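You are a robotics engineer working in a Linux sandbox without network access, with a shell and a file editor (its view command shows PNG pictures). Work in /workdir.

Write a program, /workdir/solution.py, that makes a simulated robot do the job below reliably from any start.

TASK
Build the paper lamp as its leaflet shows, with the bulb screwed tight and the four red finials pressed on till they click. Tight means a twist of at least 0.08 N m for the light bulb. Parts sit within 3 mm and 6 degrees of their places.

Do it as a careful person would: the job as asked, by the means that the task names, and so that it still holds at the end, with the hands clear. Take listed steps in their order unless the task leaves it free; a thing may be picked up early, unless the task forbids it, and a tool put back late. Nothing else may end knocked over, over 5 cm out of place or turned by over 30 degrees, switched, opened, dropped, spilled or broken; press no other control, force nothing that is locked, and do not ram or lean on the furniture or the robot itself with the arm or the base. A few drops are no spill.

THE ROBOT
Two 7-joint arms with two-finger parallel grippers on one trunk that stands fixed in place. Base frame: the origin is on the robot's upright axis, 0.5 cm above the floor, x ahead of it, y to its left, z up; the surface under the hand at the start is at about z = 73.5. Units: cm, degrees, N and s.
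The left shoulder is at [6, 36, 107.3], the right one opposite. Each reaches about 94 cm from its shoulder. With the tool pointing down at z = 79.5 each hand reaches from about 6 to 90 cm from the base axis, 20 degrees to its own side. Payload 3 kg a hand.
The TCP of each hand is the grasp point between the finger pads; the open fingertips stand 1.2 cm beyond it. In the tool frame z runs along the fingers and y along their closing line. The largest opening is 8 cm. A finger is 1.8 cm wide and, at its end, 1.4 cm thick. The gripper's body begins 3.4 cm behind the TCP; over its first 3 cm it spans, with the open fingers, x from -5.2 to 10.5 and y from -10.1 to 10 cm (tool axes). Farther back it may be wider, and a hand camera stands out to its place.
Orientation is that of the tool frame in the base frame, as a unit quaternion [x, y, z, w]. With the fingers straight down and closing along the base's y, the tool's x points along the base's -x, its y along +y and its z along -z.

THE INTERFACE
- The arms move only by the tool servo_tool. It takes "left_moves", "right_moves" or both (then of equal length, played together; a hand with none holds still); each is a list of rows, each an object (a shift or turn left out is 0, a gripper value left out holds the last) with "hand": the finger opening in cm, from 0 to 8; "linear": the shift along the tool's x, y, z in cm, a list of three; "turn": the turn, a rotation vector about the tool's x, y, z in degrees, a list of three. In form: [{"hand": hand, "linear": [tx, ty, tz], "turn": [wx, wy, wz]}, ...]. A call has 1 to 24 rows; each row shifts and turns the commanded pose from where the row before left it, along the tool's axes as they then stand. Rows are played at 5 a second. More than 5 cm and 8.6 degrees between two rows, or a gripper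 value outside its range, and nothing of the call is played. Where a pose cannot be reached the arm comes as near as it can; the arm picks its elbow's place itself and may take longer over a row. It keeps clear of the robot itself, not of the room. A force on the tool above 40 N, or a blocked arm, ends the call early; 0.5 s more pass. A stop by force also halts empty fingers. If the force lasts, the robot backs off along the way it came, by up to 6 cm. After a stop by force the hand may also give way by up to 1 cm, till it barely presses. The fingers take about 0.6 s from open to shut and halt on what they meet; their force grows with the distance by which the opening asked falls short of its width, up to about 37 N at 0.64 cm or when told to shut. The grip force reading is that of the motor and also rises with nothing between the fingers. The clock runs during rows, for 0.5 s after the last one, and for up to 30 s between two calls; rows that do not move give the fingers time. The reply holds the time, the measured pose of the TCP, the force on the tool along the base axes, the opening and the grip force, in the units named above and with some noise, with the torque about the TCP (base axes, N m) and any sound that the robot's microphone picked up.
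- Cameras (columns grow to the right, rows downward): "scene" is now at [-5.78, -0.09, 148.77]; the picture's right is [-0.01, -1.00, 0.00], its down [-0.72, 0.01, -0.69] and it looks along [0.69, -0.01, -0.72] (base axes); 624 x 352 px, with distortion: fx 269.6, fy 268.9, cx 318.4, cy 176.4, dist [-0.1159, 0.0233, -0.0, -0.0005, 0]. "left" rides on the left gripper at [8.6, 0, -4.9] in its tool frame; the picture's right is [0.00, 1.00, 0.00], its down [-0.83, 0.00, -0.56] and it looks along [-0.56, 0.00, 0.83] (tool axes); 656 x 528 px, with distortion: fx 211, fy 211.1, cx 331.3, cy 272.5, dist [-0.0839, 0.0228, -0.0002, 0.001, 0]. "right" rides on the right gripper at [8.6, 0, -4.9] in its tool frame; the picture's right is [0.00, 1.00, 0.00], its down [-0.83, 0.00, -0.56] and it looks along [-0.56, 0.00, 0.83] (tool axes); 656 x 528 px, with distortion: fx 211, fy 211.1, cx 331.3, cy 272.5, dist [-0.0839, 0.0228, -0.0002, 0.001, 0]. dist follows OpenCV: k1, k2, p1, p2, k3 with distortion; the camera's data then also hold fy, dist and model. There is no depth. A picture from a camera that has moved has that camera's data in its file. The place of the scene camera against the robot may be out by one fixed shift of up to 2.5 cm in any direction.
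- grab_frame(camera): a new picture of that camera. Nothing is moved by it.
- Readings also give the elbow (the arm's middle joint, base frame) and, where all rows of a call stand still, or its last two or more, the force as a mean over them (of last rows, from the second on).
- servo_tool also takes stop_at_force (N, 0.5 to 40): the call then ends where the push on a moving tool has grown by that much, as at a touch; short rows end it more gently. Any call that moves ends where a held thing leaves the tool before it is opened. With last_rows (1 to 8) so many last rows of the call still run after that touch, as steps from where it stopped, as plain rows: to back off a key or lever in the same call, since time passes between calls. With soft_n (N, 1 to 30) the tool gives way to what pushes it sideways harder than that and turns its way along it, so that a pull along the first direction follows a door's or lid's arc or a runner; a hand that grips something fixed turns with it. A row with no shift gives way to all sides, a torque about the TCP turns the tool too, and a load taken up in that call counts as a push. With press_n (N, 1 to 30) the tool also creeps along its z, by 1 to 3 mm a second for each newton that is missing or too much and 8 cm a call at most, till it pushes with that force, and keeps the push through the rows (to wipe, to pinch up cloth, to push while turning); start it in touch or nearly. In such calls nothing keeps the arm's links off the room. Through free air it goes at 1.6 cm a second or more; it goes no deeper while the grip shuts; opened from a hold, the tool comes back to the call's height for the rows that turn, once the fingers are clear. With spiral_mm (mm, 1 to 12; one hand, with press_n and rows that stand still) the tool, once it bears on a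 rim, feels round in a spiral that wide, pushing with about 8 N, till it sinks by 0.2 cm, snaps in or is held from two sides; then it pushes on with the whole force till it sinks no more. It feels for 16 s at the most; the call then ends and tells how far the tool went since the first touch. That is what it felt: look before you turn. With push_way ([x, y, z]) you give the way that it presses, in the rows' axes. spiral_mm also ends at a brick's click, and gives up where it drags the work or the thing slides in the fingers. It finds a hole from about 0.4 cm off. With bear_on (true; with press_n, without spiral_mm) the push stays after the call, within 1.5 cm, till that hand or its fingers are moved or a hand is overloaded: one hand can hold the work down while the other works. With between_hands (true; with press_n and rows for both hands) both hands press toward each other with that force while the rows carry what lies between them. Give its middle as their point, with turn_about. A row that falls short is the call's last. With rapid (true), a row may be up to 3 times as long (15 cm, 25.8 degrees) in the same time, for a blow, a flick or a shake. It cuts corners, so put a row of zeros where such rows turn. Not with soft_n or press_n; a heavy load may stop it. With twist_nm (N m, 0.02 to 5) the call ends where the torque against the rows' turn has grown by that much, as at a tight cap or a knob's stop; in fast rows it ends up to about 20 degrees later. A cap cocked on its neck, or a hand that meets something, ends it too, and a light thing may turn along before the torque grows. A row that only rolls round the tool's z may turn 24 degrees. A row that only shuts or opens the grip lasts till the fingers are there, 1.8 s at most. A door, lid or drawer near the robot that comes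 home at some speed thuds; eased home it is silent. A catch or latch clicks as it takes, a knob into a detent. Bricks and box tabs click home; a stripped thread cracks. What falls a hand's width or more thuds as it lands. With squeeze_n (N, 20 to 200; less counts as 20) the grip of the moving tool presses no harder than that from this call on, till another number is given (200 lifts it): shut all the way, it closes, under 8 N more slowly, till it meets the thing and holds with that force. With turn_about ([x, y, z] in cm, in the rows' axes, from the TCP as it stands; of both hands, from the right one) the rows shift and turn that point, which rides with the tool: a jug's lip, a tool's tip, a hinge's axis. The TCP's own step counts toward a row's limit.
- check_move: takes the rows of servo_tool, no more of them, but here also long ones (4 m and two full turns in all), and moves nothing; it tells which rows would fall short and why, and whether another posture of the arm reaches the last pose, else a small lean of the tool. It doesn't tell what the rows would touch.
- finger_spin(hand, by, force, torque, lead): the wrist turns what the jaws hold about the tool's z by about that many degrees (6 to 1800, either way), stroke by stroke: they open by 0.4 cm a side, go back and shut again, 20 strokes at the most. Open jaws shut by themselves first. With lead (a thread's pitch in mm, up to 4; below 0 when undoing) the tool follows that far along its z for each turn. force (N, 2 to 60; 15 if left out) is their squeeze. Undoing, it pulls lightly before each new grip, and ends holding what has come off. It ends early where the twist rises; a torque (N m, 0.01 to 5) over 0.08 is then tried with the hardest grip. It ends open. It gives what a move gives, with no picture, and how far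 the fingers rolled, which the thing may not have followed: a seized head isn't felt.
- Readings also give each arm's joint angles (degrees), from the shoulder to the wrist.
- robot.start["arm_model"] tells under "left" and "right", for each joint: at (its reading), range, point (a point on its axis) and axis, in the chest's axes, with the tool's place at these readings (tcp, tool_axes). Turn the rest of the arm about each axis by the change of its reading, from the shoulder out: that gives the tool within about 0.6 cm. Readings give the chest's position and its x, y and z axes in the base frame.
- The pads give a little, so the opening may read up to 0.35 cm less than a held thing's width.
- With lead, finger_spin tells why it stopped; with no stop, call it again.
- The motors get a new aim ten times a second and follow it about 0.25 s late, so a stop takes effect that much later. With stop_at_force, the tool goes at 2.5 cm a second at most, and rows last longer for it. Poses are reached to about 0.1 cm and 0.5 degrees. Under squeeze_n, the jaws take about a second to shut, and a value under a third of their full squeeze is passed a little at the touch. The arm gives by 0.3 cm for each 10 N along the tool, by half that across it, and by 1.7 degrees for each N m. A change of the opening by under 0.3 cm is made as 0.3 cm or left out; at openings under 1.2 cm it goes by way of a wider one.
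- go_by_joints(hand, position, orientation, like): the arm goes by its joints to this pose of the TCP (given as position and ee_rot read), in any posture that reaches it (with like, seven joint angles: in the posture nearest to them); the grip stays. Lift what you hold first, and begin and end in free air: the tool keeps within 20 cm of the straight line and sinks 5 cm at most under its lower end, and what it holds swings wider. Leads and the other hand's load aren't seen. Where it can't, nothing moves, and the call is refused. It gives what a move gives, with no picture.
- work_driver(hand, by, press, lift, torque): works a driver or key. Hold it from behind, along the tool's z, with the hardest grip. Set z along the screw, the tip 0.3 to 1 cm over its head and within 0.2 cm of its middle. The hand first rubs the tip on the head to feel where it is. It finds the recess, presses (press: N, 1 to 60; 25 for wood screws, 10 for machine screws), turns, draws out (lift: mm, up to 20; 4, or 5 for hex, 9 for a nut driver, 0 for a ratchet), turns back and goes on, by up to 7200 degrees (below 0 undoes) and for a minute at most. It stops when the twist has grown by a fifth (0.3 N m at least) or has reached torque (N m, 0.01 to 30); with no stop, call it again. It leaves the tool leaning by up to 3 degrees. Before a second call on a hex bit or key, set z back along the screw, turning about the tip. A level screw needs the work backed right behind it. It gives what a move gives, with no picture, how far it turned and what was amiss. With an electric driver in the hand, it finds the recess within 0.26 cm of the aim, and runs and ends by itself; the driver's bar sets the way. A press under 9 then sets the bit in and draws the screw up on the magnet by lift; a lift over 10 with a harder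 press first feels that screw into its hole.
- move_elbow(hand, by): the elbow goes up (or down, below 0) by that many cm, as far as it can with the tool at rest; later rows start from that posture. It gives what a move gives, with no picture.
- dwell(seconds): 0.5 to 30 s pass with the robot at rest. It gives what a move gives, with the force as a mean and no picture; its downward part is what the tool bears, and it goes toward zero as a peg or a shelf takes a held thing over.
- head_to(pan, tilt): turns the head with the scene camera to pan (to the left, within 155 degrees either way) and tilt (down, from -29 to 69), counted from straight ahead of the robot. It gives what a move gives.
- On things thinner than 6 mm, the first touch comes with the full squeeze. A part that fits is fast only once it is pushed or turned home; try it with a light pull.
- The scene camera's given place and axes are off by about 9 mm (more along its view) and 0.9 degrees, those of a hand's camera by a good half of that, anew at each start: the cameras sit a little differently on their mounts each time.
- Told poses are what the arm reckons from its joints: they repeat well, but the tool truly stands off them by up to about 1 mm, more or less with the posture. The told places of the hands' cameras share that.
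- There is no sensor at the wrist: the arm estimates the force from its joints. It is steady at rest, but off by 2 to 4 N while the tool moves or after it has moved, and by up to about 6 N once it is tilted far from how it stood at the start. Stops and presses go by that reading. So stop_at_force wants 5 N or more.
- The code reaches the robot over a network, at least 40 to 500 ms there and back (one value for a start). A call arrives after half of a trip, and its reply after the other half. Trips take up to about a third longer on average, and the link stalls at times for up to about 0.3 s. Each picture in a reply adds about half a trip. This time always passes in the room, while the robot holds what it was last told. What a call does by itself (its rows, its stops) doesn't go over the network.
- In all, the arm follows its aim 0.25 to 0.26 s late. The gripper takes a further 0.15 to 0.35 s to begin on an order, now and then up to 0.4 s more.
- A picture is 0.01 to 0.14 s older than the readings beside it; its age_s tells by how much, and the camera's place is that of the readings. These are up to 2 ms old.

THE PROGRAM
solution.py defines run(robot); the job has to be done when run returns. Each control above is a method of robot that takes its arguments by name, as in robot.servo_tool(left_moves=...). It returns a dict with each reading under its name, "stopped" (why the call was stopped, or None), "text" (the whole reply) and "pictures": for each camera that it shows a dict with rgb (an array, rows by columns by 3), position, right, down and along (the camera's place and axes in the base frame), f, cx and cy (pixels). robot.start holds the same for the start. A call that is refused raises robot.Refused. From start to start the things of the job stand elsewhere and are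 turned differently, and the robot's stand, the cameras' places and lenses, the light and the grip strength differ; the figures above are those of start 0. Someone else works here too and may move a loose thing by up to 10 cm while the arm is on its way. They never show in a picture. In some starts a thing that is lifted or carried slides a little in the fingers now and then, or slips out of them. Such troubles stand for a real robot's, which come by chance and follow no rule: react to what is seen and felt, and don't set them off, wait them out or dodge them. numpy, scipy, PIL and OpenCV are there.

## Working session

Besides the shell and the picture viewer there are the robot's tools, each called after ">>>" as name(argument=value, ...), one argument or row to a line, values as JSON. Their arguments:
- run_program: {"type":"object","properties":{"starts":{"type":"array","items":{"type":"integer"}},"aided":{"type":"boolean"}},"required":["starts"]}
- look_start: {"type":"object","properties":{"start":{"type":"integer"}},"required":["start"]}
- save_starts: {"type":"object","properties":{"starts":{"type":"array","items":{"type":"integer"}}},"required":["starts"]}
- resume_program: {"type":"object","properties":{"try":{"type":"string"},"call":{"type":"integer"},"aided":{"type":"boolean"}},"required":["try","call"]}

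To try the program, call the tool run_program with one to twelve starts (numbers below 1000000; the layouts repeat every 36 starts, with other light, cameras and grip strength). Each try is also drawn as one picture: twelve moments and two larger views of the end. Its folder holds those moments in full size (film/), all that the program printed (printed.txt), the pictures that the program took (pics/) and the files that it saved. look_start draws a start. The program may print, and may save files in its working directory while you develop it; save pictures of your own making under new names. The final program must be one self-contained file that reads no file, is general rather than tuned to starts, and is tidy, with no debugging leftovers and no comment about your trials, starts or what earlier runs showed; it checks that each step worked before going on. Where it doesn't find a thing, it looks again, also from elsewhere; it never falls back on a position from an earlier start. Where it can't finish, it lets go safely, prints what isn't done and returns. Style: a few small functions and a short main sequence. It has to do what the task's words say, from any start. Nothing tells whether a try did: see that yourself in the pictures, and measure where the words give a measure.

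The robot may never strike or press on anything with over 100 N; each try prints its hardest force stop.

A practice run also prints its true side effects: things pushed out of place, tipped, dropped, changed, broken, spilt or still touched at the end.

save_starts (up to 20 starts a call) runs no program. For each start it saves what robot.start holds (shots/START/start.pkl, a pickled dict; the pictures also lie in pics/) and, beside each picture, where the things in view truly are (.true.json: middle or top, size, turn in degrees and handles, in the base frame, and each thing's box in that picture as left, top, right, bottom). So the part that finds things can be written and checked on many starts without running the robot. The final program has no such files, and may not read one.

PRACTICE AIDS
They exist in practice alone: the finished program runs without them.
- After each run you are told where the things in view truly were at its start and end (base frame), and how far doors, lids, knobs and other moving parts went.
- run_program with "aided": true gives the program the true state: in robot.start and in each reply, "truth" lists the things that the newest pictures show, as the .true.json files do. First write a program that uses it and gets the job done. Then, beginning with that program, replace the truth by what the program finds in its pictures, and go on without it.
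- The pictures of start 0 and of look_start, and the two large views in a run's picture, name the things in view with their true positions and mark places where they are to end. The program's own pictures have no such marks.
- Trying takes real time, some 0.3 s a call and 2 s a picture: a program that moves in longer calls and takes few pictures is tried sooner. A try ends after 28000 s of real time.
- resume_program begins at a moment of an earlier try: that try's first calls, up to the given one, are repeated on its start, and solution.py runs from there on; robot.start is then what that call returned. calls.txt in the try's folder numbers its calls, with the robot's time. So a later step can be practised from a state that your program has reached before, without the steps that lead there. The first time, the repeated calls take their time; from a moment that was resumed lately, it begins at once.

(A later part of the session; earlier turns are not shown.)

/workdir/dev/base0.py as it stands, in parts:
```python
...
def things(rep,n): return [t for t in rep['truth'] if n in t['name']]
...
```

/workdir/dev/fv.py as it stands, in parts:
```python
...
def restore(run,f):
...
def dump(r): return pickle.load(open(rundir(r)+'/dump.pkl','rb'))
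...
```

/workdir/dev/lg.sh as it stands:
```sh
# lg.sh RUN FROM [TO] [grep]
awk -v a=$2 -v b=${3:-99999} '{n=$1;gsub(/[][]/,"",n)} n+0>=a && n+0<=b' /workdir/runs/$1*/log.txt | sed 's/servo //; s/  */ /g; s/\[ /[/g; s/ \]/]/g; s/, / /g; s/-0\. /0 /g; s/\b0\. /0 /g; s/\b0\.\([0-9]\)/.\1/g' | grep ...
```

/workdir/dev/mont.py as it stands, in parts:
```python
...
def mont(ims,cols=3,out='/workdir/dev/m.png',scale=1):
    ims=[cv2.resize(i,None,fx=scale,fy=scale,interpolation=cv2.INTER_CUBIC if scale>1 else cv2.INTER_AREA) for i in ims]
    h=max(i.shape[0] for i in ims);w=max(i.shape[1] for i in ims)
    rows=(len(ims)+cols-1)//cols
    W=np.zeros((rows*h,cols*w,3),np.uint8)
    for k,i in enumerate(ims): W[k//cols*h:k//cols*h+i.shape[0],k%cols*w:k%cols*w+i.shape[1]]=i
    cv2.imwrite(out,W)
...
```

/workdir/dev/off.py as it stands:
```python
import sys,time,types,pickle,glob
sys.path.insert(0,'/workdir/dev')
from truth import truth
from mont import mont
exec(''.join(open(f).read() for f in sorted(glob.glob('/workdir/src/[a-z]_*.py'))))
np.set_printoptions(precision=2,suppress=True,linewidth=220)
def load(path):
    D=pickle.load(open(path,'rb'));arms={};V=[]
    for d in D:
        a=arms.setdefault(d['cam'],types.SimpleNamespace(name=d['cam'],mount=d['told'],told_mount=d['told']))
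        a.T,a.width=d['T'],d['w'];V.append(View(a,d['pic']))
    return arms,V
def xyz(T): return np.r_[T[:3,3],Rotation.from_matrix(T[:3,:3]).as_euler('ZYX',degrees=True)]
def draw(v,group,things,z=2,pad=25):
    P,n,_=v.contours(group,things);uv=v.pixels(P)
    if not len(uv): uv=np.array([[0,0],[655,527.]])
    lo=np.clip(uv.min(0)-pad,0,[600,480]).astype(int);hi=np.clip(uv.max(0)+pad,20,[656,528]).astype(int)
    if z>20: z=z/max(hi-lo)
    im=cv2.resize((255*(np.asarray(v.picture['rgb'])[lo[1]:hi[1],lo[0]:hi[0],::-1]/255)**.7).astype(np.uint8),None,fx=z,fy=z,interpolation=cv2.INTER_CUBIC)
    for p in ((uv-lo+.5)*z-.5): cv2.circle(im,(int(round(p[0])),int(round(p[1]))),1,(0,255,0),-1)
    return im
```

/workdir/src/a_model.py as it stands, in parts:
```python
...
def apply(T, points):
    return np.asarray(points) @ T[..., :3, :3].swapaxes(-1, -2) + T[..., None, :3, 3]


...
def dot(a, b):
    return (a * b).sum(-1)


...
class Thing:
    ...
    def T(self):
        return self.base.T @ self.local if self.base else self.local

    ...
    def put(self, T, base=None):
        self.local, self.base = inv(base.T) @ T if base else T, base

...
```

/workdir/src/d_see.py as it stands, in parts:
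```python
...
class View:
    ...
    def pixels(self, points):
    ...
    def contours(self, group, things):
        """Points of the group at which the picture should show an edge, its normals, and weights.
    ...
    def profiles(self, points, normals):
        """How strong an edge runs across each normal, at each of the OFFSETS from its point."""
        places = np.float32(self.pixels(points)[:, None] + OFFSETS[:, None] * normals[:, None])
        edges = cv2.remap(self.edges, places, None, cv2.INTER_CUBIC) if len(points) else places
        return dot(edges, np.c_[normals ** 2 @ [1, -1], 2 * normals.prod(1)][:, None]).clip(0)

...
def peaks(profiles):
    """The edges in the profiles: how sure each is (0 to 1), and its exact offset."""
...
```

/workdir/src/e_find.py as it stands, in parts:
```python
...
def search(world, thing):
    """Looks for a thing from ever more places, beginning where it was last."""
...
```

>>> run_program(
  starts=[1,2,3,5,6,7,11,13,14,15],
  aided=true,
)

```text
start 1: the program ran to its end; ended at 621 s after 301 calls; force stops 0; side effects: none; picture: runs/027_start1/film.png
truly, at the start (base frame, cm): lamp plinth middle [69.8, 3.6, 78.3], turned -90.0 degrees; grooved post middle [77.4, 36.5, 85.2], turned -90.0 degrees; grooved post middle [77.4, 30.3, 85.2], turned 0.0 degrees; grooved post middle [77.4, 24.1, 85.2], turned 0.0 degrees; grooved post middle [77.3, 17.9, 85.2], turned -90.0 degrees; paper panel middle [71.7, -13.2, 83.2], turned 180.0 degrees; paper panel middle [71.7, -18.8, 83.2], turned 180.0 degrees; paper panel middle [71.6, -24.4, 83.2], turned 180.0 degrees; paper panel middle [71.6, -30.0, 83.2], turned 180.0 degrees; top frame middle [56.4, 38.4, 76.4], turned -104.0 degrees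; light bulb middle [54.4, 4.8, 77.2], turned -100.0 degrees; red finial middle [65.4, -33.1, 76.9], turned -62.0 degrees; red finial middle [52.3, -1.1, 76.9], turned -148.0 degrees; red finial middle [58.5, -17.1, 76.9], turned -54.0 degrees; red finial middle [80.2, -26.4, 76.9], turned 44.0 degrees; blue work board middle [65.8, 3.6, 76.0], turned -90.0 degrees
truly, at the end (base frame, cm): lamp plinth middle [69.8, 3.5, 78.3], turned -91.0 degrees; grooved post middle [63.4, -2.5, 86.9], turned -1.0 degrees; grooved post middle [63.7, 9.9, 86.9], turned -91.0 degrees; grooved post middle [75.8, -2.8, 86.9], turned 89.0 degrees; grooved post middle [76.1, 9.6, 86.9], turned 179.0 degrees; paper panel middle [76.0, 3.3, 86.4], turned 88.0 degrees; paper panel middle [58.8, -9.8, 76.8], turned -104.0 degrees; paper panel middle [70.0, 9.7, 86.4], turned 178.0 degrees; paper panel middle [69.6, -2.7, 86.4], turned 178.0 degrees; top frame middle [56.4, 38.4, 76.4], turned -104.0 degrees; light bulb middle [69.8, 3.5, 82.6], turned -62.0 degrees; red finial middle [65.4, -33.1, 76.9], turned -62.0 degrees; red finial middle [52.3, -1.1, 76.9], turned -148.0 degrees; red finial middle [58.5, -17.1, 76.9], turned -54.0 degrees; red finial middle [80.2, -26.4, 76.9], turned 44.0 degrees; blue work board middle [65.8, 3.6, 76.0], turned -90.0 degrees
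bulb@49r37/40 post@92l0/0 post@121l10/10 post@151l0/0 post@177l0/0 pane@203l20/20 pane@228r20/20 Trying again: the panel is not in the right hand.
pane@248r20/20 pane@274r10/10 Trying again: no hand can bring a panel to its seat.
Trying again: no hand can bring a panel to its seat.
Trying again: no hand can bring a panel to its seat.
Trying again: no hand can bring a panel to its seat.
Trying again: no hand can bring a panel to its seat.
Trying again: no hand can bring a panel to its seat.
Trying again: no hand can bring a panel to its seat.

EXC Trouble('no hand can bring a panel to its seat') ['run:1090', 'install:1078', 'next_step:601', 'clearing_step:612']
END calls 301 clock 620 cpu 33

start 2: the program ran to its end; ended at 902 s after 545 calls; force stops 0; side effects: none; picture: runs/027_start2/film.png
truly, at the start (base frame, cm): lamp plinth middle [60.6, -8.9, 76.6], turned -97.0 degrees; grooved post middle [71.9, 23.0, 83.5], turned -97.0 degrees; grooved post middle [71.2, 16.9, 83.5], turned -7.0 degrees; grooved post middle [70.5, 10.7, 83.5], turned -7.0 degrees; grooved post middle [69.8, 4.5, 83.5], turned -97.0 degrees; paper panel middle [60.7, -25.8, 81.4], turned 173.0 degrees; paper panel middle [60.0, -31.3, 81.4], turned 173.0 degrees; paper panel middle [59.4, -36.9, 81.4], turned 173.0 degrees; paper panel middle [58.7, -42.4, 81.4], turned 173.0 degrees; top frame middle [52.9, 25.8, 74.6], turned -2.0 degrees; light bulb middle [40.4, -8.2, 75.4], turned 28.0 degrees; red finial middle [42.9, -19.3, 75.2], turned 94.0 degrees; red finial middle [37.2, -33.2, 75.2], turned -43.0 degrees; red finial middle [48.2, -31.9, 75.2], turned 128.0 degrees; red finial middle [66.9, -38.2, 75.2], turned 73.0 degrees; blue work board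 middle [56.7, -8.4, 74.3], turned -97.0 degrees
truly, at the end (base frame, cm): lamp plinth middle [60.6, -8.8, 76.6], turned -96.0 degrees; grooved post middle [53.7, -14.3, 85.2], turned -6.0 degrees; grooved post middle [55.1, -2.0, 85.2], turned -96.0 degrees; grooved post middle [67.4, -3.3, 85.2], turned 174.0 degrees; paper panel middle [66.7, -9.4, 84.7], turned -96.0 degrees; paper panel middle [61.2, -2.7, 84.7], turned 174.0 degrees; paper panel middle [59.9, -15.0, 84.7], turned 174.0 degrees; paper panel middle [54.3, -8.2, 84.7], turned -96.0 degrees; top frame middle [60.5, -8.8, 92.9], turned 84.0 degrees; red finial middle [67.4, -3.3, 94.9], turned 95.0 degrees; red finial middle [53.7, -14.3, 94.9], turned -133.0 degrees; red finial middle [66.0, -15.6, 94.9], turned 67.0 degrees; red finial middle [55.1, -2.0, 94.9], turned 163.0 degrees; folded yellow t-shirt middle [50.6, -70.0, 76.1], turned -95.0 degrees; folded yellow t-shirt middle [50.9, -69.6, 74.0], turned -98.0 degrees
bulb@50l47/30 post@90l0/0 post@116l10/10 post@146l0/0 post@172l0/0 pane@197r10/10 pane@226r2/0 pane@252r2/0 pane@277r2/0 fram@303l0/0 fini@332l0/0 fini@367r10/10 Trying again: the finial is not where it was.
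fini@379r10/10 fini@416r0/0 fini@450r20/20 END calls 545 clock 902 cpu 52

start 3: the program ran to its end; ended at 1389 s after 839 calls; force stops 0; side effects: none; picture: runs/027_start3/film.png
truly, at the start (base frame, cm): lamp plinth middle [70.9, 13.0, 76.9], turned -82.0 degrees; grooved post middle [73.7, 46.7, 83.8], turned -82.0 degrees; grooved post middle [74.6, 40.6, 83.8], turned 8.0 degrees; grooved post middle [75.4, 34.5, 83.8], turned 8.0 degrees; grooved post middle [76.3, 28.3, 83.8], turned -82.0 degrees; paper panel middle [75.3, -3.3, 81.7], turned -172.0 degrees; paper panel middle [76.1, -8.8, 81.7], turned -172.0 degrees; paper panel middle [76.9, -14.4, 81.7], turned -172.0 degrees; paper panel middle [77.7, -19.9, 81.7], turned -172.0 degrees; top frame middle [54.6, 42.9, 75.0], turned 55.0 degrees; light bulb middle [55.4, 24.6, 75.8], turned 89.0 degrees; red finial middle [56.9, -27.2, 75.5], turned -41.0 degrees; red finial middle [61.7, -26.6, 75.5], turned -111.0 degrees; red finial middle [53.2, 9.0, 75.5], turned 51.0 degrees; blue work board middle [67.0, 12.4, 74.6], turned -82.0 degrees
truly, at the end (base frame, cm): lamp plinth middle [70.9, 13.0, 76.9], turned -83.0 degrees; grooved post middle [64.0, 18.5, 85.5], turned -84.0 degrees; grooved post middle [65.4, 6.2, 85.5], turned 6.0 degrees; grooved post middle [76.3, 19.9, 85.5], turned -173.0 degrees; grooved post middle [77.8, 7.6, 85.5], turned 97.0 degrees; paper panel middle [77.1, 13.7, 85.0], turned 97.0 degrees; paper panel middle [71.6, 6.8, 85.0], turned -174.0 degrees; paper panel middle [70.2, 19.3, 85.0], turned 7.0 degrees; paper panel middle [64.7, 12.4, 85.0], turned -84.0 degrees; top frame middle [70.8, 13.0, 93.3], turned -174.0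 degrees; red finial middle [64.0, 18.5, 95.3], turned 108.0 degrees; red finial middle [65.4, 6.2, 95.3], turned -51.0 degrees; red finial middle [76.3, 19.9, 95.3], turned -139.0 degrees; red finial middle [77.8, 7.6, 95.3], turned -11.0 degrees; folded yellow t-shirt middle [76.8, -48.7, 76.5], turned -81.0 degrees; folded yellow t-shirt middle [77.1, -48.2, 74.4], turned -83.0 degrees
bulb@51l13/14* Trying again: the bulb has shifted.
bulb@78r46/30 Trying again: the bulb has shifted.
bulb@102r28/40 Trying again: the bulb has shifted.
bulb@116r44/31 post@252l10/10 post@280l0/0 post@309l0/0 post@336l0/0 pane@362l20/20 Trying again: the panel is not where it was.
pane@397l10/10 pane@424r20/20 Trying again: the panel is not where it was.
pane@459l10/10 pane@486r10/10* pane@513l0/0 pane@544r10/10 fram@572l0/0 fini@604l10/10 fini@640r40/40 fini@688r0/0 Trying again: the finial is not where it was.
fini@732r0/0 fini@795r10/10 END calls 839 clock 1389 cpu 70

start 5: the program ran to its end; ended at 566 s after 255 calls; force stops 0; side effects: none; picture: runs/027_start5/film.png
truly, at the start (base frame, cm): lamp plinth middle [64.1, 4.8, 77.3], turned -58.0 degrees; grooved post middle [70.4, 39.9, 84.2], turned -80.0 degrees; grooved post middle [71.4, 33.8, 84.2], turned 10.0 degrees; grooved post middle [72.5, 27.7, 84.2], turned 10.0 degrees; grooved post middle [73.5, 21.6, 84.2], turned -80.0 degrees; paper panel middle [73.3, -10.1, 82.1], turned -170.0 degrees; paper panel middle [74.3, -15.6, 82.1], turned -170.0 degrees; paper panel middle [75.2, -21.1, 82.1], turned -170.0 degrees; paper panel middle [76.1, -26.6, 82.1], turned -170.0 degrees; top frame middle [50.8, 34.6, 75.3], turned -170.0 degrees; light bulb middle [62.9, 42.3, 76.1],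 turned -60.0 degrees; red finial middle [59.9, -18.8, 75.9], turned -141.0 degrees; red finial middle [63.7, -14.5, 75.9], turned 85.0 degrees; red finial middle [56.2, -25.8, 75.9], turned -149.0 degrees; red finial middle [67.6, -31.4, 75.9], turned 1.0 degrees; blue work board middle [64.6, 5.4, 75.0], turned -80.0 degrees
truly, at the end (base frame, cm): lamp plinth middle [64.1, 4.8, 77.3], turned -58.0 degrees; grooved post middle [62.1, -3.8, 85.9], turned 31.0 degrees; grooved post middle [71.4, 33.8, 84.2], turned 10.0 degrees; grooved post middle [66.1, 13.3, 85.9], turned -148.0 degrees; grooved post middle [72.6, 2.7, 85.9], turned 122.0 degrees; paper panel middle [73.3, -10.1, 82.1], turned -170.0 degrees; paper panel middle [74.3, -15.6, 82.1], turned -170.0 degrees; paper panel middle [75.2, -21.1, 82.1], turned -170.0 degrees; paper panel middle [76.1, -26.6, 82.1], turned -170.0 degrees; top frame middle [50.8, 34.6, 75.3], turned -170.0 degrees; light bulb middle [64.1, 4.8, 81.6], turned -67.0 degrees; red finial middle [59.9, -18.8, 75.9], turned -141.0 degrees; red finial middle [63.7, -14.5, 75.9], turned 85.0 degrees; red finial middle [56.2, -25.8, 75.9], turned -149.0 degrees; red finial middle [67.6, -31.4, 75.9], turned 1.0 degrees; blue work board middle [64.6, 5.4, 75.0], turned -80.0 degrees
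bulb@50l31/53 post@85l0/0 post@113l0/0 post@142l0/0 Trying again: the post is not in the left hand.
post@225l0/0 Trying again: no hand can bring a post to its seat.
Trying again: no hand can bring a post to its seat.
Trying again: no hand can bring a post to its seat.
Trying again: no hand can bring a post to its seat.
Trying again: no hand can bring a post to its seat.
Trying again: no hand can bring a post to its seat.
Trying again: no hand can bring a post to its seat.

EXC Trouble('no hand can bring a post to its seat') ['run:1090', 'install:1078', 'next_step:601', 'clearing_step:612']
END calls 255 clock 565 cpu 40

start 6: the program ran to its end; ended at 1000 s after 525 calls; force stops 0; side effects: none; picture: runs/027_start6/film.png
truly, at the start (base frame, cm): lamp plinth middle [67.2, -4.8, 77.8], turned -17.0 degrees; grooved post middle [83.7, 26.4, 84.7], turned -90.0 degrees; grooved post middle [83.7, 20.2, 84.7], turned 0.0 degrees; grooved post middle [83.7, 14.0, 84.7], turned 0.0 degrees; grooved post middle [83.7, 7.8, 84.7], turned -90.0 degrees; paper panel middle [78.1, -23.4, 82.6], turned 180.0 degrees; paper panel middle [78.1, -29.0, 82.6], turned 180.0 degrees; paper panel middle [78.1, -34.6, 82.6], turned 180.0 degrees; paper panel middle [78.1, -40.2, 82.6], turned 180.0 degrees; top frame middle [67.7, 20.9, 75.8], turned -90.0 degrees; light bulb middle [68.2, -19.5, 76.6], turned -11.0 degrees; red finial middle [57.1, -41.0, 76.4], turned 56.0 degrees; red finial middle [70.4, -46.5, 75.5], turned -40.0 degrees; red finial middle [77.3, -46.7, 75.5], turned -97.0 degrees; red finial middle [57.9, -33.4, 76.4], turned -119.0 degrees; blue work board middle [72.2, -6.6, 75.5], turned -90.0 degrees
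truly, at the end (base frame, cm): lamp plinth middle [67.2, -4.8, 77.8], turned -17.0 degrees; grooved post middle [59.5, -9.0, 86.4], turned -17.0 degrees; grooved post middle [71.3, -12.5, 86.4], turned 73.0 degrees; grooved post middle [63.0, 2.9, 86.4], turned -107.0 degrees; grooved post middle [74.8, -0.6, 86.4], turned 163.0 degrees; paper panel middle [73.0, -6.6, 85.9], turned -107.0 degrees; paper panel middle [65.4, -10.8, 85.9], turned 163.0 degrees; paper panel middle [61.2, -3.0, 85.9], turned -106.0 degrees; top frame middle [67.1, -4.8, 94.1], turned -107.0 degrees; light bulb middle [67.2, -4.8, 82.1], turned 40.0 degrees; red finial middle [71.3, -12.5, 96.1], turned 160.0 degrees; red finial middle [63.0, 2.9, 96.1], turned -118.0 degrees; red finial middle [59.5, -9.0, 96.1], turned -84.0 degrees; red finial middle [74.8, -0.6, 96.1], turned 135.0 degrees; folded yellow t-shirt middle [73.2, -68.5, 77.3], turned -89.0 degrees; folded yellow t-shirt middle [73.5, -68.1, 75.2], turned -91.0 degrees
bulb@52l28/53 post@93l10/10 post@131l20/20 post@157l10/10 post@183l10/10 pane@236r10/10 pane@266r10/10 pane@292r2/0 pane@318r2/0 fram@344l0/0 fini@374r10/10 fini@417r0/0 fini@451r0/0 fini@487r0/0 END calls 525 clock 999 cpu 47

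start 7: the program ran to its end; ended at 996 s after 531 calls; force stops 0; side effects: none; picture: runs/027_start7/film.png
truly, at the start (base frame, cm): lamp plinth middle [67.7, 4.1, 78.5], turned 96.0 degrees; grooved post middle [70.5, 40.0, 85.4], turned -81.0 degrees; grooved post middle [71.5, 33.9, 85.4], turned 9.0 degrees; grooved post middle [72.5, 27.7, 85.4], turned 9.0 degrees; grooved post middle [73.5, 21.6, 85.4], turned -81.0 degrees; paper panel middle [73.1, -10.0, 83.3], turned -171.0 degrees; paper panel middle [74.0, -15.6, 83.3], turned -171.0 degrees; paper panel middle [74.9, -21.1, 83.3], turned -171.0 degrees; paper panel middle [75.8, -26.6, 83.3], turned -171.0 degrees; top frame middle [55.6, 39.1, 76.5], turned 42.0 degrees; light bulb middle [53.1, -5.5, 77.3], turned 7.0 degrees; red finial middle [54.3, -16.2, 77.1], turned 138.0 degrees; red finial middle [68.0, -29.6, 77.1], turned -161.0 degrees; red finial middle [53.2, -26.7, 77.1], turned 9.0 degrees; red finial middle [63.1, -18.1, 77.1], turned 74.0 degrees; blue work board middle [64.5, 5.6, 76.2], turned -81.0 degrees
truly, at the end (base frame, cm): lamp plinth middle [67.6, 4.1, 78.5], turned 95.0 degrees; grooved post middle [60.9, 9.7, 87.1], turned -85.0 degrees; grooved post middle [62.0, -2.7, 87.1], turned 6.0 degrees; grooved post middle [73.2, 10.9, 87.1], turned -175.0 degrees; paper panel middle [73.7, 4.7, 86.6], turned 95.0 degrees; paper panel middle [68.2, -2.1, 86.6], turned 6.0 degrees; paper panel middle [67.1, 10.3, 86.6], turned -175.0 degrees; paper panel middle [61.4, 3.5, 86.6], turned -85.0 degrees; top frame middle [67.6, 4.1, 94.8], turned 95.0 degrees; red finial middle [73.2, 10.9, 96.8], turned 135.0 degrees; red finial middle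 [62.0, -2.7, 96.8], turned -140.0 degrees; red finial middle [60.9, 9.6, 96.8], turned 125.0 degrees; red finial middle [74.3, -1.5, 96.8], turned -18.0 degrees; folded yellow t-shirt middle [75.5, -55.4, 78.0], turned -80.0 degrees; folded yellow t-shirt middle [75.8, -54.9, 75.9], turned -82.0 degrees
bulb@52r17/60 post@110l10/10 post@142l0/0 post@171l0/0 post@198l0/0 pane@224l20/20 pane@252r2/0 pane@284r10/10 pane@311r2/0 fram@337l0/0 fini@367r10/10 fini@406l0/0 fini@445r0/0 Trying again: the finial is not where it was.
fini@457r0/0 fini@492r10/10 END calls 531 clock 996 cpu 48

start 11: the program ran to its end; ended at 898 s after 484 calls; force stops 0; side effects: none; picture: runs/027_start11/film.png
truly, at the start (base frame, cm): lamp plinth middle [64.3, -3.6, 77.1], turned 88.0 degrees; grooved post middle [75.3, 26.7, 84.0], turned -91.0 degrees; grooved post middle [75.2, 20.5, 84.0], turned -1.0 degrees; grooved post middle [75.1, 14.3, 84.0], turned -1.0 degrees; grooved post middle [75.0, 8.1, 84.0], turned -91.0 degrees; paper panel middle [68.9, -22.4, 81.9], turned 179.0 degrees; paper panel middle [68.8, -28.0, 81.9], turned 179.0 degrees; paper panel middle [68.7, -33.6, 81.9], turned 179.0 degrees; paper panel middle [68.6, -39.2, 81.9], turned 179.0 degrees; top frame middle [58.1, 31.2, 75.2], turned 74.0 degrees; light bulb middle [46.2, 6.1, 75.7], turned 103.0 degrees; red finial middle [46.5, -16.9, 75.7], turned -130.0 degrees; red finial middle [48.0, -4.4, 75.7], turned 56.0 degrees; blue work board middle [63.2, -6.0, 74.8], turned -91.0 degrees; paper lamp leaflet middle [94.7, -12.7, 86.8], turned -101.0 degrees
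truly, at the end (base frame, cm): lamp plinth middle [64.3, -3.6, 77.1], turned 88.0 degrees; grooved post middle [57.8, -9.5, 85.7], turned -3.0 degrees; grooved post middle [58.4, 2.9, 85.7], turned -93.0 degrees; grooved post middle [70.8, 2.4, 85.7], turned 178.0 degrees; paper panel middle [70.5, -3.8, 85.2], turned -93.0 degrees; paper panel middle [64.6, 2.6, 85.2], turned 178.0 degrees; paper panel middle [64.1, -9.8, 85.2], turned 178.0 degrees; paper panel middle [58.1, -3.3, 85.2], turned -93.0 degrees; top frame middle [64.3, -3.6, 93.5], turned 88.0 degrees; red finial middle [70.2, -10.0, 95.4], turned -11.0 degrees; red finial middle [70.8, 2.4, 95.4], turned -95.0 degrees; red finial middle [58.4, 2.9, 95.4], turned 108.0 degrees; red finial middle [57.8, -9.5, 95.4], turned -118.0 degrees; folded yellow t-shirt middle [63.2, -68.0, 76.6], turned -90.0 degrees; folded yellow t-shirt middle [63.5, -67.6, 74.6], turned -92.0 degrees
bulb@48l38/30 post@85l0/0 post@120l10/10 post@152l0/0 post@179l0/0 pane@204r10/10 pane@232r2/0 pane@258r2/0 pane@283r2/0 fram@309l0/0 fini@337l0/0 fini@375r10/10 fini@412r0/0 fini@446r0/0 END calls 484 clock 898 cpu 45

start 13: the program ran to its end; ended at 1047 s after 602 calls; force stops 0; side effects: none; picture: runs/027_start13/film.png
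truly, at the start (base frame, cm): lamp plinth middle [63.5, -4.6, 78.2], turned -87.0 degrees; grooved post middle [69.2, 28.8, 85.1], turned -87.0 degrees; grooved post middle [69.5, 22.6, 85.1], turned 3.0 degrees; grooved post middle [69.9, 16.4, 85.1], turned 3.0 degrees; grooved post middle [70.2, 10.2, 85.1], turned -87.0 degrees; paper panel middle [66.5, -21.2, 83.0], turned -177.0 degrees; paper panel middle [66.8, -26.8, 83.0], turned -177.0 degrees; paper panel middle [67.1, -32.4, 83.0], turned -177.0 degrees; paper panel middle [67.4, -38.0, 83.0], turned -177.0 degrees; top frame middle [54.5, 30.1, 76.2], turned -57.0 degrees; light bulb middle [49.6, -22.4, 77.0], turned -29.0 degrees; red finial middle [43.7, 2.5, 76.8], turned -59.0 degrees; red finial middle [56.8, -25.9, 76.8], turned 52.0 degrees; red finial middle [45.2, -37.7, 76.8], turned 163.0 degrees; red finial middle [48.6, -32.7, 76.8], turned -10.0 degrees; blue work board middle [59.5, -4.8, 75.9], turned -87.0 degrees
truly, at the end (base frame, cm): lamp plinth middle [63.5, -4.6, 78.2], turned -87.0 degrees; grooved post middle [57.0, 1.3, 86.8], turned -87.0 degrees; grooved post middle [57.7, -11.1, 86.8], turned 3.0 degrees; grooved post middle [69.4, 2.0, 86.8], turned -176.0 degrees; grooved post middle [70.0, -10.4, 86.8], turned 92.0 degrees; paper panel middle [69.7, -4.2, 86.3], turned -87.0 degrees; paper panel middle [63.8, -10.8, 86.3], turned -176.0 degrees; paper panel middle [57.3, -5.0, 86.3], turned -87.0 degrees; top frame middle [63.5, -4.5, 94.5], turned 3.0 degrees; light bulb middle [63.5, -4.6, 82.5], turned -101.0 degrees; red finial middle [70.0, -10.4, 96.5], turned -118.0 degrees; red finial middle [69.4, 2.0, 96.5], turned -89.0 degrees; red finial middle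 [57.0, 1.3, 96.5], turned -107.0 degrees; red finial middle [57.7, -11.1, 96.5], turned 19.0 degrees; folded yellow t-shirt middle [64.1, -66.5, 77.7], turned -86.0 degrees; folded yellow t-shirt middle [64.3, -66.1, 75.6], turned -88.0 degrees
bulb@48l27/53 post@84r10/10 post@161l0/0 post@192l0/0 post@219l0/0 pane@245r10/10 pane@274r2/0 pane@299r2/0 pane@325r2/0 fram@351l0/0 fini@381r0/0 fini@446r0/0 fini@533r10/10 fini@566r10/10 END calls 602 clock 1047 cpu 53

start 14: the program ran to its end; ended at 1012 s after 489 calls; force stops 0; side effects: none; picture: runs/027_start14/film.png
truly, at the start (base frame, cm): lamp plinth middle [69.5, 9.6, 77.0], turned -74.0 degrees; grooved post middle [71.3, 42.2, 83.9], turned -81.0 degrees; grooved post middle [72.3, 36.1, 83.9], turned 9.0 degrees; grooved post middle [73.3, 29.9, 83.9], turned 9.0 degrees; grooved post middle [74.3, 23.8, 83.9], turned -81.0 degrees; paper panel middle [74.0, -7.8, 81.8], turned -171.0 degrees; paper panel middle [74.9, -13.4, 81.8], turned -171.0 degrees; paper panel middle [75.8, -18.9, 81.8], turned -171.0 degrees; paper panel middle [76.7, -24.4, 81.8], turned -171.0 degrees; top frame middle [51.1, 36.8, 75.1], turned 135.0 degrees; light bulb middle [57.3, -11.7, 75.9], turned -73.0 degrees; red finial middle [80.0, -3.8, 75.6], turned -93.0 degrees; red finial middle [52.7, 17.1, 75.6], turned -100.0 degrees; red finial middle [64.7, -20.0, 75.6], turned 74.0 degrees; red finial middle [77.1, -25.6, 75.6], turned 0.0 degrees; blue work board middle [65.3, 7.7, 74.7], turned -81.0 degrees
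truly, at the end (base frame, cm): lamp plinth middle [69.4, 9.6, 77.0], turned -74.0 degrees; grooved post middle [61.8, 13.9, 85.6], turned -74.0 degrees; grooved post middle [65.1, 1.9, 85.6], turned 16.0 degrees; grooved post middle [73.8, 17.2, 85.6], turned -164.0 degrees; grooved post middle [77.1, 5.3, 85.6], turned 106.0 degrees; paper panel middle [75.5, 11.2, 85.1], turned 106.0 degrees; paper panel middle [71.1, 3.6, 85.1], turned -164.0 degrees; paper panel middle [67.8, 15.5, 85.1], turned -164.0 degrees; paper panel middle [63.5, 7.9, 85.1], turned -74.0 degrees; top frame middle [69.4, 9.6, 93.4], turned -74.0 degrees; red finial middle [80.0, -3.8, 75.6], turned -93.0 degrees; red finial middle [77.1, 5.3, 95.3], turned 176.0 degrees; red finial middle [73.8, 17.3, 95.4], turned -10.0 degrees; red finial middle [65.1, 1.9, 95.4], turned 36.0 degrees; blue work board middle [65.3, 7.7, 74.7], turned -81.0 degrees; paper lamp leaflet middle [94.9, 18.9, 86.7], turned -85.0 degrees
bulb@51r38/40 post@94l10/10 post@124l0/0 post@152l0/0 post@179l0/0 pane@205l20/20 pane@233r10/10 pane@262r20/20 pane@288r10/10 fram@315l10/10 fini@345l0/0 fini@393l0/0 Trying again: the finial is not where it was.
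fini@406r30/30 fini@451r0/0 Trying again: no hand can bring a finial to its seat.
Trying again: no hand can bring a finial to its seat.
Trying again: no hand can bring a finial to its seat.
Trying again: no hand can bring a finial to its seat.
Trying again: no hand can bring a finial to its seat.
Trying again: no hand can bring a finial to its seat.
Trying again: no hand can bring a finial to its seat.

EXC Trouble('no hand can bring a finial to its seat') ['run:1090', 'install:1078', 'next_step:601', 'clearing_step:612']
END calls 489 clock 1012 cpu 84

start 15: the program ran to its end; ended at 620 s after 338 calls; force stops 0; side effects: none; picture: runs/027_start15/film.png
truly, at the start (base frame, cm): lamp plinth middle [69.1, -0.8, 78.2], turned -89.0 degrees; grooved post middle [76.0, 32.3, 85.1], turned -89.0 degrees; grooved post middle [76.1, 26.1, 85.1], turned 1.0 degrees; grooved post middle [76.2, 19.9, 85.1], turned 1.0 degrees; grooved post middle [76.3, 13.7, 85.1], turned -89.0 degrees; paper panel middle [71.4, -17.5, 83.0], turned -179.0 degrees; paper panel middle [71.5, -23.1, 83.0], turned -179.0 degrees; paper panel middle [71.6, -28.7, 83.0], turned -179.0 degrees; paper panel middle [71.7, -34.3, 83.0], turned -179.0 degrees; top frame middle [60.1, 31.0, 76.3], turned -174.0 degrees; light bulb middle [51.2, -3.1, 77.0], turned -124.0 degrees; red finial middle [49.6, -12.3, 76.8], turned -78.0 degrees; red finial middle [60.9, -26.3, 76.8], turned -141.0 degrees; red finial middle [58.3, -11.6, 76.8], turned -142.0 degrees; red finial middle [61.9, -30.9, 76.8], turned -18.0 degrees; blue work board middle [65.1, -0.9, 75.9], turned -89.0 degrees
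truly, at the end (base frame, cm): lamp plinth middle [69.1, -0.8, 78.2], turned -89.0 degrees; grooved post middle [62.8, 5.3, 86.8], turned -89.0 degrees; grooved post middle [63.0, -7.1, 86.8], turned 1.0 degrees; grooved post middle [75.1, 5.5, 86.8], turned 180.0 degrees; grooved post middle [75.4, -6.9, 86.8], turned 91.0 degrees; paper panel middle [75.3, -0.7, 86.3], turned -89.0 degrees; paper panel middle [71.5, -23.1, 83.0], turned -179.0 degrees; paper panel middle [71.6, -28.7, 83.0], turned -179.0 degrees; paper panel middle [71.7, -34.3, 83.0], turned -179.0 degrees; top frame middle [60.1, 31.0, 76.3], turned -174.0 degrees; light bulb middle [69.1, -0.8, 82.5], turned -64.0 degrees; red finial middle [49.6, -12.3, 76.8], turned -78.0 degrees; red finial middle [60.9, -26.3, 76.8], turned -141.0 degrees; red finial middle [58.2, -11.6, 76.8], turned -142.0 degrees; red finial middle [61.9, -30.9, 76.8], turned -18.0 degrees; blue work board middle [65.1, -0.9, 75.9], turned -89.0 degrees
bulb@49r38/40 post@90l10/10 post@119l0/0 post@157l0/0 post@182l0/0 pane@207r20/20 Trying again: the panel is not where it was.
pane@243r20/20 Trying again: the panel is not where it was.
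pane@255r20/20 Trying again: the panel is not where it was.
pane@267r20/20 Trying again: the panel is not where it was.
pane@280r20/20 Trying again: the panel is not where it was.
pane@293r20/20 Trying again: the panel is not where it was.
pane@306r20/20 Trying again: the panel is not where it was.
pane@319r20/20 Trying again: the panel is not where it was.
pane@332r20/20 
EXC Trouble('the panel is not where it was') ['transfer:1060', 'pick:971', 'reach:962', 'confirm:942']
END calls 338 clock 620 cpu 32
```

```bash
cd /workdir && cat > dev/ev.py <<'E'
"""ev.py RUN [start...]: notable events of a batch"""
import sys,glob,re
for d in sorted(glob.glob(f'/workdir/runs/{sys.argv[1]}_*'),key=lambda d:int(d.split('start')[1])):
    s=d.split('start')[1]
    if sys.argv[2:] and s not in sys.argv[2:]:continue
    o=[];cur=None;n=0
    def flush():
        if n>1:o.append(f'{cur}x{n}')
    for l in open(d+'/log.txt'):
        c=l.split()[0] if l.strip() else ''
        if '=====' in l: flush();cur=l.split()[2];n=0
        if re.search(r'servo . t\d+ \d+ 5 \[',l):n+=1
        m=re.search(r"'heard': '([^']*)'",l)
        if m:o.append(f'{c}{m[1]}' if m[1]!='snap' else 'snap'+l.split()[5].split('[')[0])
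        m=re.search(r'j3 \S+ (.*)',l)
        if m and m[1].strip() and 'F as' not in m[1] and not m[1].strip().startswith('{') and 'twist' not in m[1]:o.append(f'{c}{m[1][:30]}')
        m=re.search(r'fit#(\d+) (\w+) (held)? ?(\d+) ([\d.]+) \[(.*)\]',l)
        if m and cur:
            v=[abs(float(x)) for x in m[6].split()]
            if (float(m[5])<.4 or m[3] and (max(v[:3])>.35 or max(v[3:])>6)) and (not o or not o[-1].startswith(c)):o.append(f"{c}#{m[1]}{m[2][:3]}{'H'*bool(m[3])}{m[5][1:]}"+(f"({max(v[:3]):.1f},{max(v[3:]):.0f})" if m[3] else ''))
    flush();print(s+':',*o)
E
python3 dev/ev.py 027
```

```text
1: [242]row 5 (right): the held thin  [248]#100pan.14
2: snap15 [374]#134fin.00 [379]#135fin.00 snap15 snap15 snap15 fini@450r20/20x7
3: [102]#63bulH.56(0.3,12) [116]#65bulH.51(0.3,13) [129]#67bulH.50(0.1,7) bulb@116r44/31x12 [390]#141pan.00 [397]#143pan.16 [453]#160pan.00 [459]#162pan.19 snap15 [665]#214pli.34 snap15 [724]thud [726]#228fin.32 [732]#229fin.23 fini@688r0/0x2 snap15 fini@732r0/0x4 snap15
5: [69]#58pli.18 [150]row 2 (left): the held thing  [158]#79pos.20 [165]#84pos.20 [169]#89pos.23 [173]#94pos.19 [178]#99pos.20 [182]#104pos.21 [187]#109pos.19 [191]#114pos.12 [195]#119pos.12 [201]#124pos.14 [208]#129pos.13 [213]#134pos.21 [217]#139pos.29 [221]#144pos.28 [225]#149pos.34
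6: post@93l10/10x3 post@183l10/10x4 snap15 snap15 snap15 snap15
7: [75]#58pli.26 [84]#61pli.21 [93]#64pli.23 bulb@52r17/60x3 snap15 snap15 [452]#150fin.07 [457]#151fin.12 snap15 snap15
11: post@85l0/0x2 snap15 snap15 snap15 snap15
13: [68]#59pli.23 post@84r10/10x6 snap15 fini@381r0/0x4 snap15 fini@446r0/0x6 snap15 snap15
14: snap15 fini@345l0/0x3 [397]#140fin.04 [406]#141fin.01 snap15 snap15
15: post@119l0/0x2 [236]#101pan.00 [243]#103pan.17 [249]#107pan.00 [255]#109pan.16 [260]#113pan.00 [267]#115pan.14 [273]#119pan.00 [280]#121pan.20 [286]#125pan.00 [293]#127pan.19 [299]#131pan.00 [306]#133pan.14 [312]#137pan.00 [319]#139pan.10 [325]#143pan.00 [332]#145pan.14 [338]#149pan.00
```

```bash
cd /workdir/dev && python3 fv.py 340 027_start2 134f 027_start7 150f 027_start14 140f 027_start3 141f 143 027_start15 101f 103 027_start3 228
```

```text
(no output)
```

View /workdir/dev/m.png

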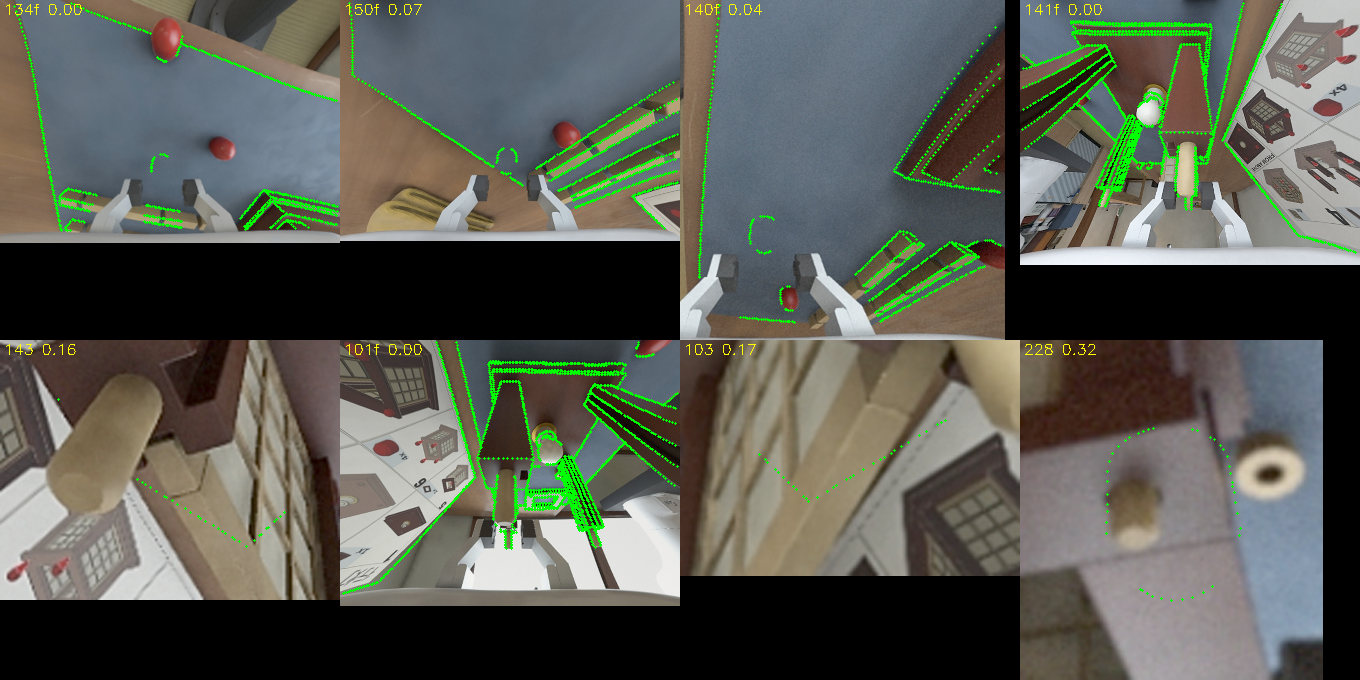

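```bash
cd /workdir/dev && python3 - <<'E'
from fv import *
F,S=dump('027_start2')
k=[k for k in S if isinstance(k,tuple)][-20]
for t in S[k]:
    if 'finial' in t['name']: print(t);break
E
sh lg.sh 027_start3 700 726
```

```text
{'name': 'red finial', 'centre': [67.4, -3.3, 94.9], 'size': [2.2, 2.2, 2.5], 'yaw': 95.0, 'tilt': 0, 'foot_top_z': [93.7, 96.2]}
[700] r t1200 1 [61.68 -26.67 75.71] F [.0 -1.7 -.3] w 2.08 j3 .6 
[701] r t1201 2 [61.67 -26.65 77.74] F [2.0 -.9 -.1] w 2.08 j3 .7 
[702] fit#221 finial held 1 .79 [-.24 .06 .07 -.09 .06 .01]
[703] r t1204 10 [63.87 -11.21 88.12] F [1.4 -1.0 -1.7] w 2.08 j3 6.4 
[704] r t1206 9 [65.43 5.66 97.37] F [.8 -1.7 -1.1] w 2.08 j3 11.5 
[705] go_by r t1207 0 [65.51 5.7 97.34] F [1.8 -.1 -1.4] w 2.08 j3 -.4 
[706] r t1208 3 [62.5 6.0 99.7] F [.8 -.6 -1.0] w 2.08 j3 .3 
[708] r t1210 4 [68.44 5.23 99.6] F [2.0 -1.5 -.5] w 2.08 j3 .0 
[710] r t1211 3 [65.44 5.66 99.62] F [1.4 -.8 .2] w 2.08 j3 -1.6 
[711] fit#222 finial held 4 .65 [-.05 .02 .03 -.03 -.25 .13]
[711] fit#223 plinth 4 .44 [-.04 .1 -.01 -.31 0 0.]
[711] fit#224 plinth 4 .65 [-.01 0 .02 .06 0 0.]
[712] r t1213 3 [65.46 5.77 97.16] F [.9 -1.7 .8] w 2.08 j3 -1.4 
[713] r t1216 12 5 [65.47 5.75 96.24] F [1.2 -1.1 1.0] w 2.08 j3 -1.3 row 11 (right): F as was ask 
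[714] r t1217 2 [65.4 5.7 97.66] F [1.2 -.2 .1] w 2.08 j3 -1.5 
[715] r t1218 3 [62.38 6.19 99.65] F [2.1 -1.3 -.5] w 2.08 j3 -.9 
[717] r t1220 4 [68.38 5.3 99.59] F [.8 -1.3 -.2] w 2.08 j3 -1.1 
[719] r t1221 3 [65.39 5.74 99.65] F [1.2 -.1 .4] w 2.08 j3 -.7 
[720] fit#225 finial held 3 .73 [-.29 -.07 .2 .29 1.61 .05]
[720] fit#226 plinth 3 .43 [.04 -.01 0 0 0 0.]
[720] fit#227 plinth 3 .61 [-.02 -.01 .04 .18 0 0.]
[721] r t1223 3 [65.29 5.52 97.45] F [1.2 -1.0 -.4] w 2.08 j3 -.1 
[722] r t1226 13 5 [65.31 5.54 96.4] F [1.5 -1.0 .1] w 2.08 j3 .0 
[723] r t1227 2 8 [65.3 5.54 96.38] F [1.1 -.8 4.1] w 2.08 j3 .0 
[724] r t1229 1 [65.31 5.54 96.37] F [.8 -.8 .3] w 3.68 j3 .0 {'heard': 'thud'}
[725] r t1230 3 [65.29 5.47 98.84] F [.5 -.4 .4] w 3.68 j3 .3 
[726] fit#228 finial 1 .32 [-.95 .01 0 0 0 0.]
```

```bash
cd /workdir/dev && cat > er.py <<'E'
"""errors of logged fits against the logged truth, in the tool frame of the last view"""
from fv import *
MID=dict(finial=1.25,post=9.45,panel=7.45,frame=.7,bulb=3.29,plinth=2.58)
def cases(batch,name):
    for d in sorted(glob.glob(f'/workdir/runs/{batch}_*')):
        F,S=pickle.load(open(d+'/dump.pkl','rb'))
        for i,f in enumerate(F):
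            if f['name']!=name:continue
            tr=[t for t in S.get(('truth',f['views'][-1]['pic']['id']),[]) if name in t['name']]
            c=apply(f['T'],[[0,0,MID[name]]])[0]
            if tr:
                t=min(tr,key=lambda t:norm(t['centre']-c))
                if norm(t['centre']-c)<1.2 and f['r']>.33: yield d,i,f,t
def err(T,f,t): return (apply(T,[[0,0,MID[f['name']]]])[0]-t['centre'])@f['views'][-1]['T'][:3,:3]
if __name__=='__main__':
  for name in MID:
    G={}
    for d,i,f,t in cases(sys.argv[1],name):
        n=len(f['views']);near=norm(f['views'][-1]['T'][:3,3]-t['centre'])
        key=('held' if f['held'] else 'free',1 if n==1 else 3 if n<6 else 14,'focus' if f['spread'][0]==.1 and name=='plinth' else '')
        G.setdefault(key,[]).append(np.r_[err(f['T0'],f,t),err(f['T'],f,t)])
    for k,E in sorted(G.items()):
        E=np.array(E);print(name,*k,len(E),'before',E.mean(0)[:3],E.std(0)[:3],'after',E.mean(0)[3:],E.std(0)[3:],'max',abs(E[:,3:]).max(0))
E
python3 er.py 027 | sed 's/  */ /g; s/0\./\./g'
```

```text
finial free 1 137 before [-.06 .03 .08] [.11 .08 .1 ] after [-.12 .04 .08] [.1 .06 .1 ] max [.35 .21 .26]
finial free 3 9 before [-.1 -.21 -.04] [.35 .19 .03] after [-.01 -.03 -.05] [.08 .07 .06] max [.18 .12 .14]
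finial free 14 142 before [-.21 -.02 -.05] [.16 .26 .04] after [-.03 -.01 -.01] [.06 .1 .06] max [.18 .27 .18]
finial held 1 28 before [-.04 -. -.02] [.06 .04 .06] after [-.18 .03 .09] [.09 .05 .08] max [.37 .14 .22]
finial held 3 48 before [-.24 .06 .17] [.13 .08 .13] after [-.26 .06 .18] [.13 .08 .14] max [.56 .21 .48]
post free 1 119 before [ .01 .02 -.08] [.06 .07 .05] after [-.02 .04 -.07] [.07 .06 .05] max [.18 .19 .17]
post free 14 40 before [-.02 -.02 -.05] [.03 .06 .04] after [-.02 -.03 -.09] [.04 .06 .04] max [.09 .16 .18]
post held 1 39 before [-.02 . -.05] [.07 .06 .06] after [-.05 .03 -.09] [.08 .06 .07] max [.26 .19 .26]
post held 3 51 before [-.08 .04 -.08] [.08 .07 .07] after [-.07 .05 -.07] [.07 .07 .06] max [.24 .23 .19]
panel free 1 104 before [ .02 .03 -.02] [.08 .06 .06] after [ .01 .04 -.01] [.12 .05 .06] max [.54 .2 .14]
panel free 3 11 before [.01 .02 .18] [.08 .08 .2 ] after [.02 .05 .16] [.08 .03 .12] max [.19 .08 .49]
panel free 14 40 before [-.03 -.23 -.04] [.04 .17 .05] after [-.03 . -.02] [.04 .08 .06] max [.11 .21 .16]
panel held 1 36 before [ .03 .01 -.03] [.12 .06 .06] after [ .02 .04 -.03] [.07 .06 .06] max [.27 .18 .18]
panel held 3 35 before [ .02 .04 -.03] [.08 .05 .07] after [ .01 .04 -.03] [.08 .05 .08] max [.25 .19 .18]
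frame free 1 21 before [-.01 .03 -. ] [.04 .05 .04] after [-.01 .05 -.02] [.04 .05 .04] max [.11 .17 .08]
frame free 14 10 before [-.11 .07 -.05] [.15 .23 .05] after [-.02 -.03 .01] [.03 .05 .05] max [.08 .13 .11]
frame held 1 7 before [ .01 .01 -.02] [.04 .06 .01] after [-. .07 -.02] [.03 .06 .03] max [.04 .17 .07]
frame held 3 7 before [-.02 .05 .02] [.04 .06 .05] after [-.01 .05 .01] [.05 .06 .05] max [.08 .18 .07]
bulb free 1 53 before [-.02 -. -.03] [.08 .12 .08] after [-.04 .03 -.04] [.1 .06 .1 ] max [.34 .19 .27]
bulb free 14 10 before [-.03 -.07 .01] [.15 .17 .29] after [-.03 -.05 -.07] [.06 .09 .06] max [.11 .15 .21]
bulb held 1 13 before [ .01 -. -.11] [.08 .04 .06] after [-.01 .05 -.1 ] [.09 .07 .08] max [.16 .2 .2 ]
bulb held 3 26 before [-.09 -.02 -.01] [.22 .07 .12] after [-.11 -.03 . ] [.23 .06 .12] max [.35 .11 .23]
plinth free 1 10 before [-.01 -. -.02] [.06 .07 .06] after [ .02 .02 -.01] [.06 .07 .05] max [.14 .13 .12]
plinth free 3 185 before [ .08 -.01 . ] [.23 .19 .19] after [ .05 .03 -. ] [.16 .14 .16] max [1. .72 .7 ]
plinth free 3 focus 159 before [ .01 .03 -.01] [.07 .07 .06] after [ .01 .03 -. ] [.07 .08 .07] max [.2 .21 .17]
plinth free 14 20 before [-.17 -.01 .06] [.31 .22 .3 ] after [-.03 -.05 .01] [.05 .07 .06] max [.16 .19 .15]
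```

```bash
cd /workdir/dev && cat > sh1.py <<'E'
from er import *
name=sys.argv[1];R=[];ims=[]
for d,i,f,t in cases('027',name):
    if len(f['views'])!=1:continue
    w,th,V=restore(d,f);T=f['T'].copy();T[:3,3]+=t['centre']-apply(T,[[0,0,MID[name]]])[0];th.put(T,th.base);v=V[0]
    dist=norm(v.T[:3,3]-t['centre'])
    if dist>14:continue
    P,n,_=v.contours([th],w.things[1:])
    if len(P)<6:continue
    n*=np.sign(dot(n,v.pixels(P)-v.pixels(np.array([t['centre']]))))[:,None]
    pr=v.profiles(P,n);sure,o=peaks(pr);k=(pr*(sure>0)*(abs(o)<5)).argmax(1);r=np.arange(len(k))
    L=apply(inv(T),P);side=abs(n[:,0])>.8
    R.append(np.c_[L[:,2],o[r,k]*dist/211,sure[r,k],side]);
    if len(R)%9==0:ims.append(draw(v,[th],w.things[1:],220,12))
R=np.concatenate(R);R=R[R[:,2]>.5]
for z in np.arange(-.01,R[:,0].max(),R[:,0].max()/14):
    print(f'{z:.2f}',*[f'n{k.sum()} {np.percentile(R[k,1],[25,50,75])}' if (k:=(R[:,0]>=z)&(R[:,0]<z+R[:,0].max()/14)&(R[:,3]==s)).any() else '-' for s in (1,0)])
mont(ims[:12],6)
E
python3 sh1.py finial
```

```text
-0.01 n613 [-0.08 -0.03  0.02] n1585 [-0.09 -0.05 -0.02]
0.17 n114 [-0.06 -0.01  0.04] n1 [-0.04 -0.04 -0.04]
0.34 n107 [-0.05 -0.01  0.02] n1 [-0.12 -0.12 -0.12]
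0.52 n107 [-0.06 -0.01  0.06] n1 [-0.08 -0.08 -0.08]
0.70 n181 [-0.06 -0.02  0.02] n1 [-0.08 -0.08 -0.08]
0.88 n110 [-0.06 -0.01  0.03] -
1.05 n130 [-0.05 -0.02  0.02] -
1.23 n434 [-0.06 -0.01  0.05] n26 [0.01 0.05 0.11]
1.41 n125 [-0.07 -0.02  0.04] n5 [0.03 0.05 0.07]
1.59 n464 [-0.1  -0.05 -0.01] n160 [-0.06  0.02  0.07]
1.76 n129 [-0.08 -0.05 -0.  ] n46 [-0.09 -0.07 -0.01]
1.94 n64 [-0.11 -0.05 -0.  ] n764 [-0.09 -0.02  0.03]
2.12 - n632 [-0.1  -0.04  0.01]
2.30 - n147 [-0.11 -0.02  0.03]
2.47 - n1 [0.05 0.05 0.05]
```

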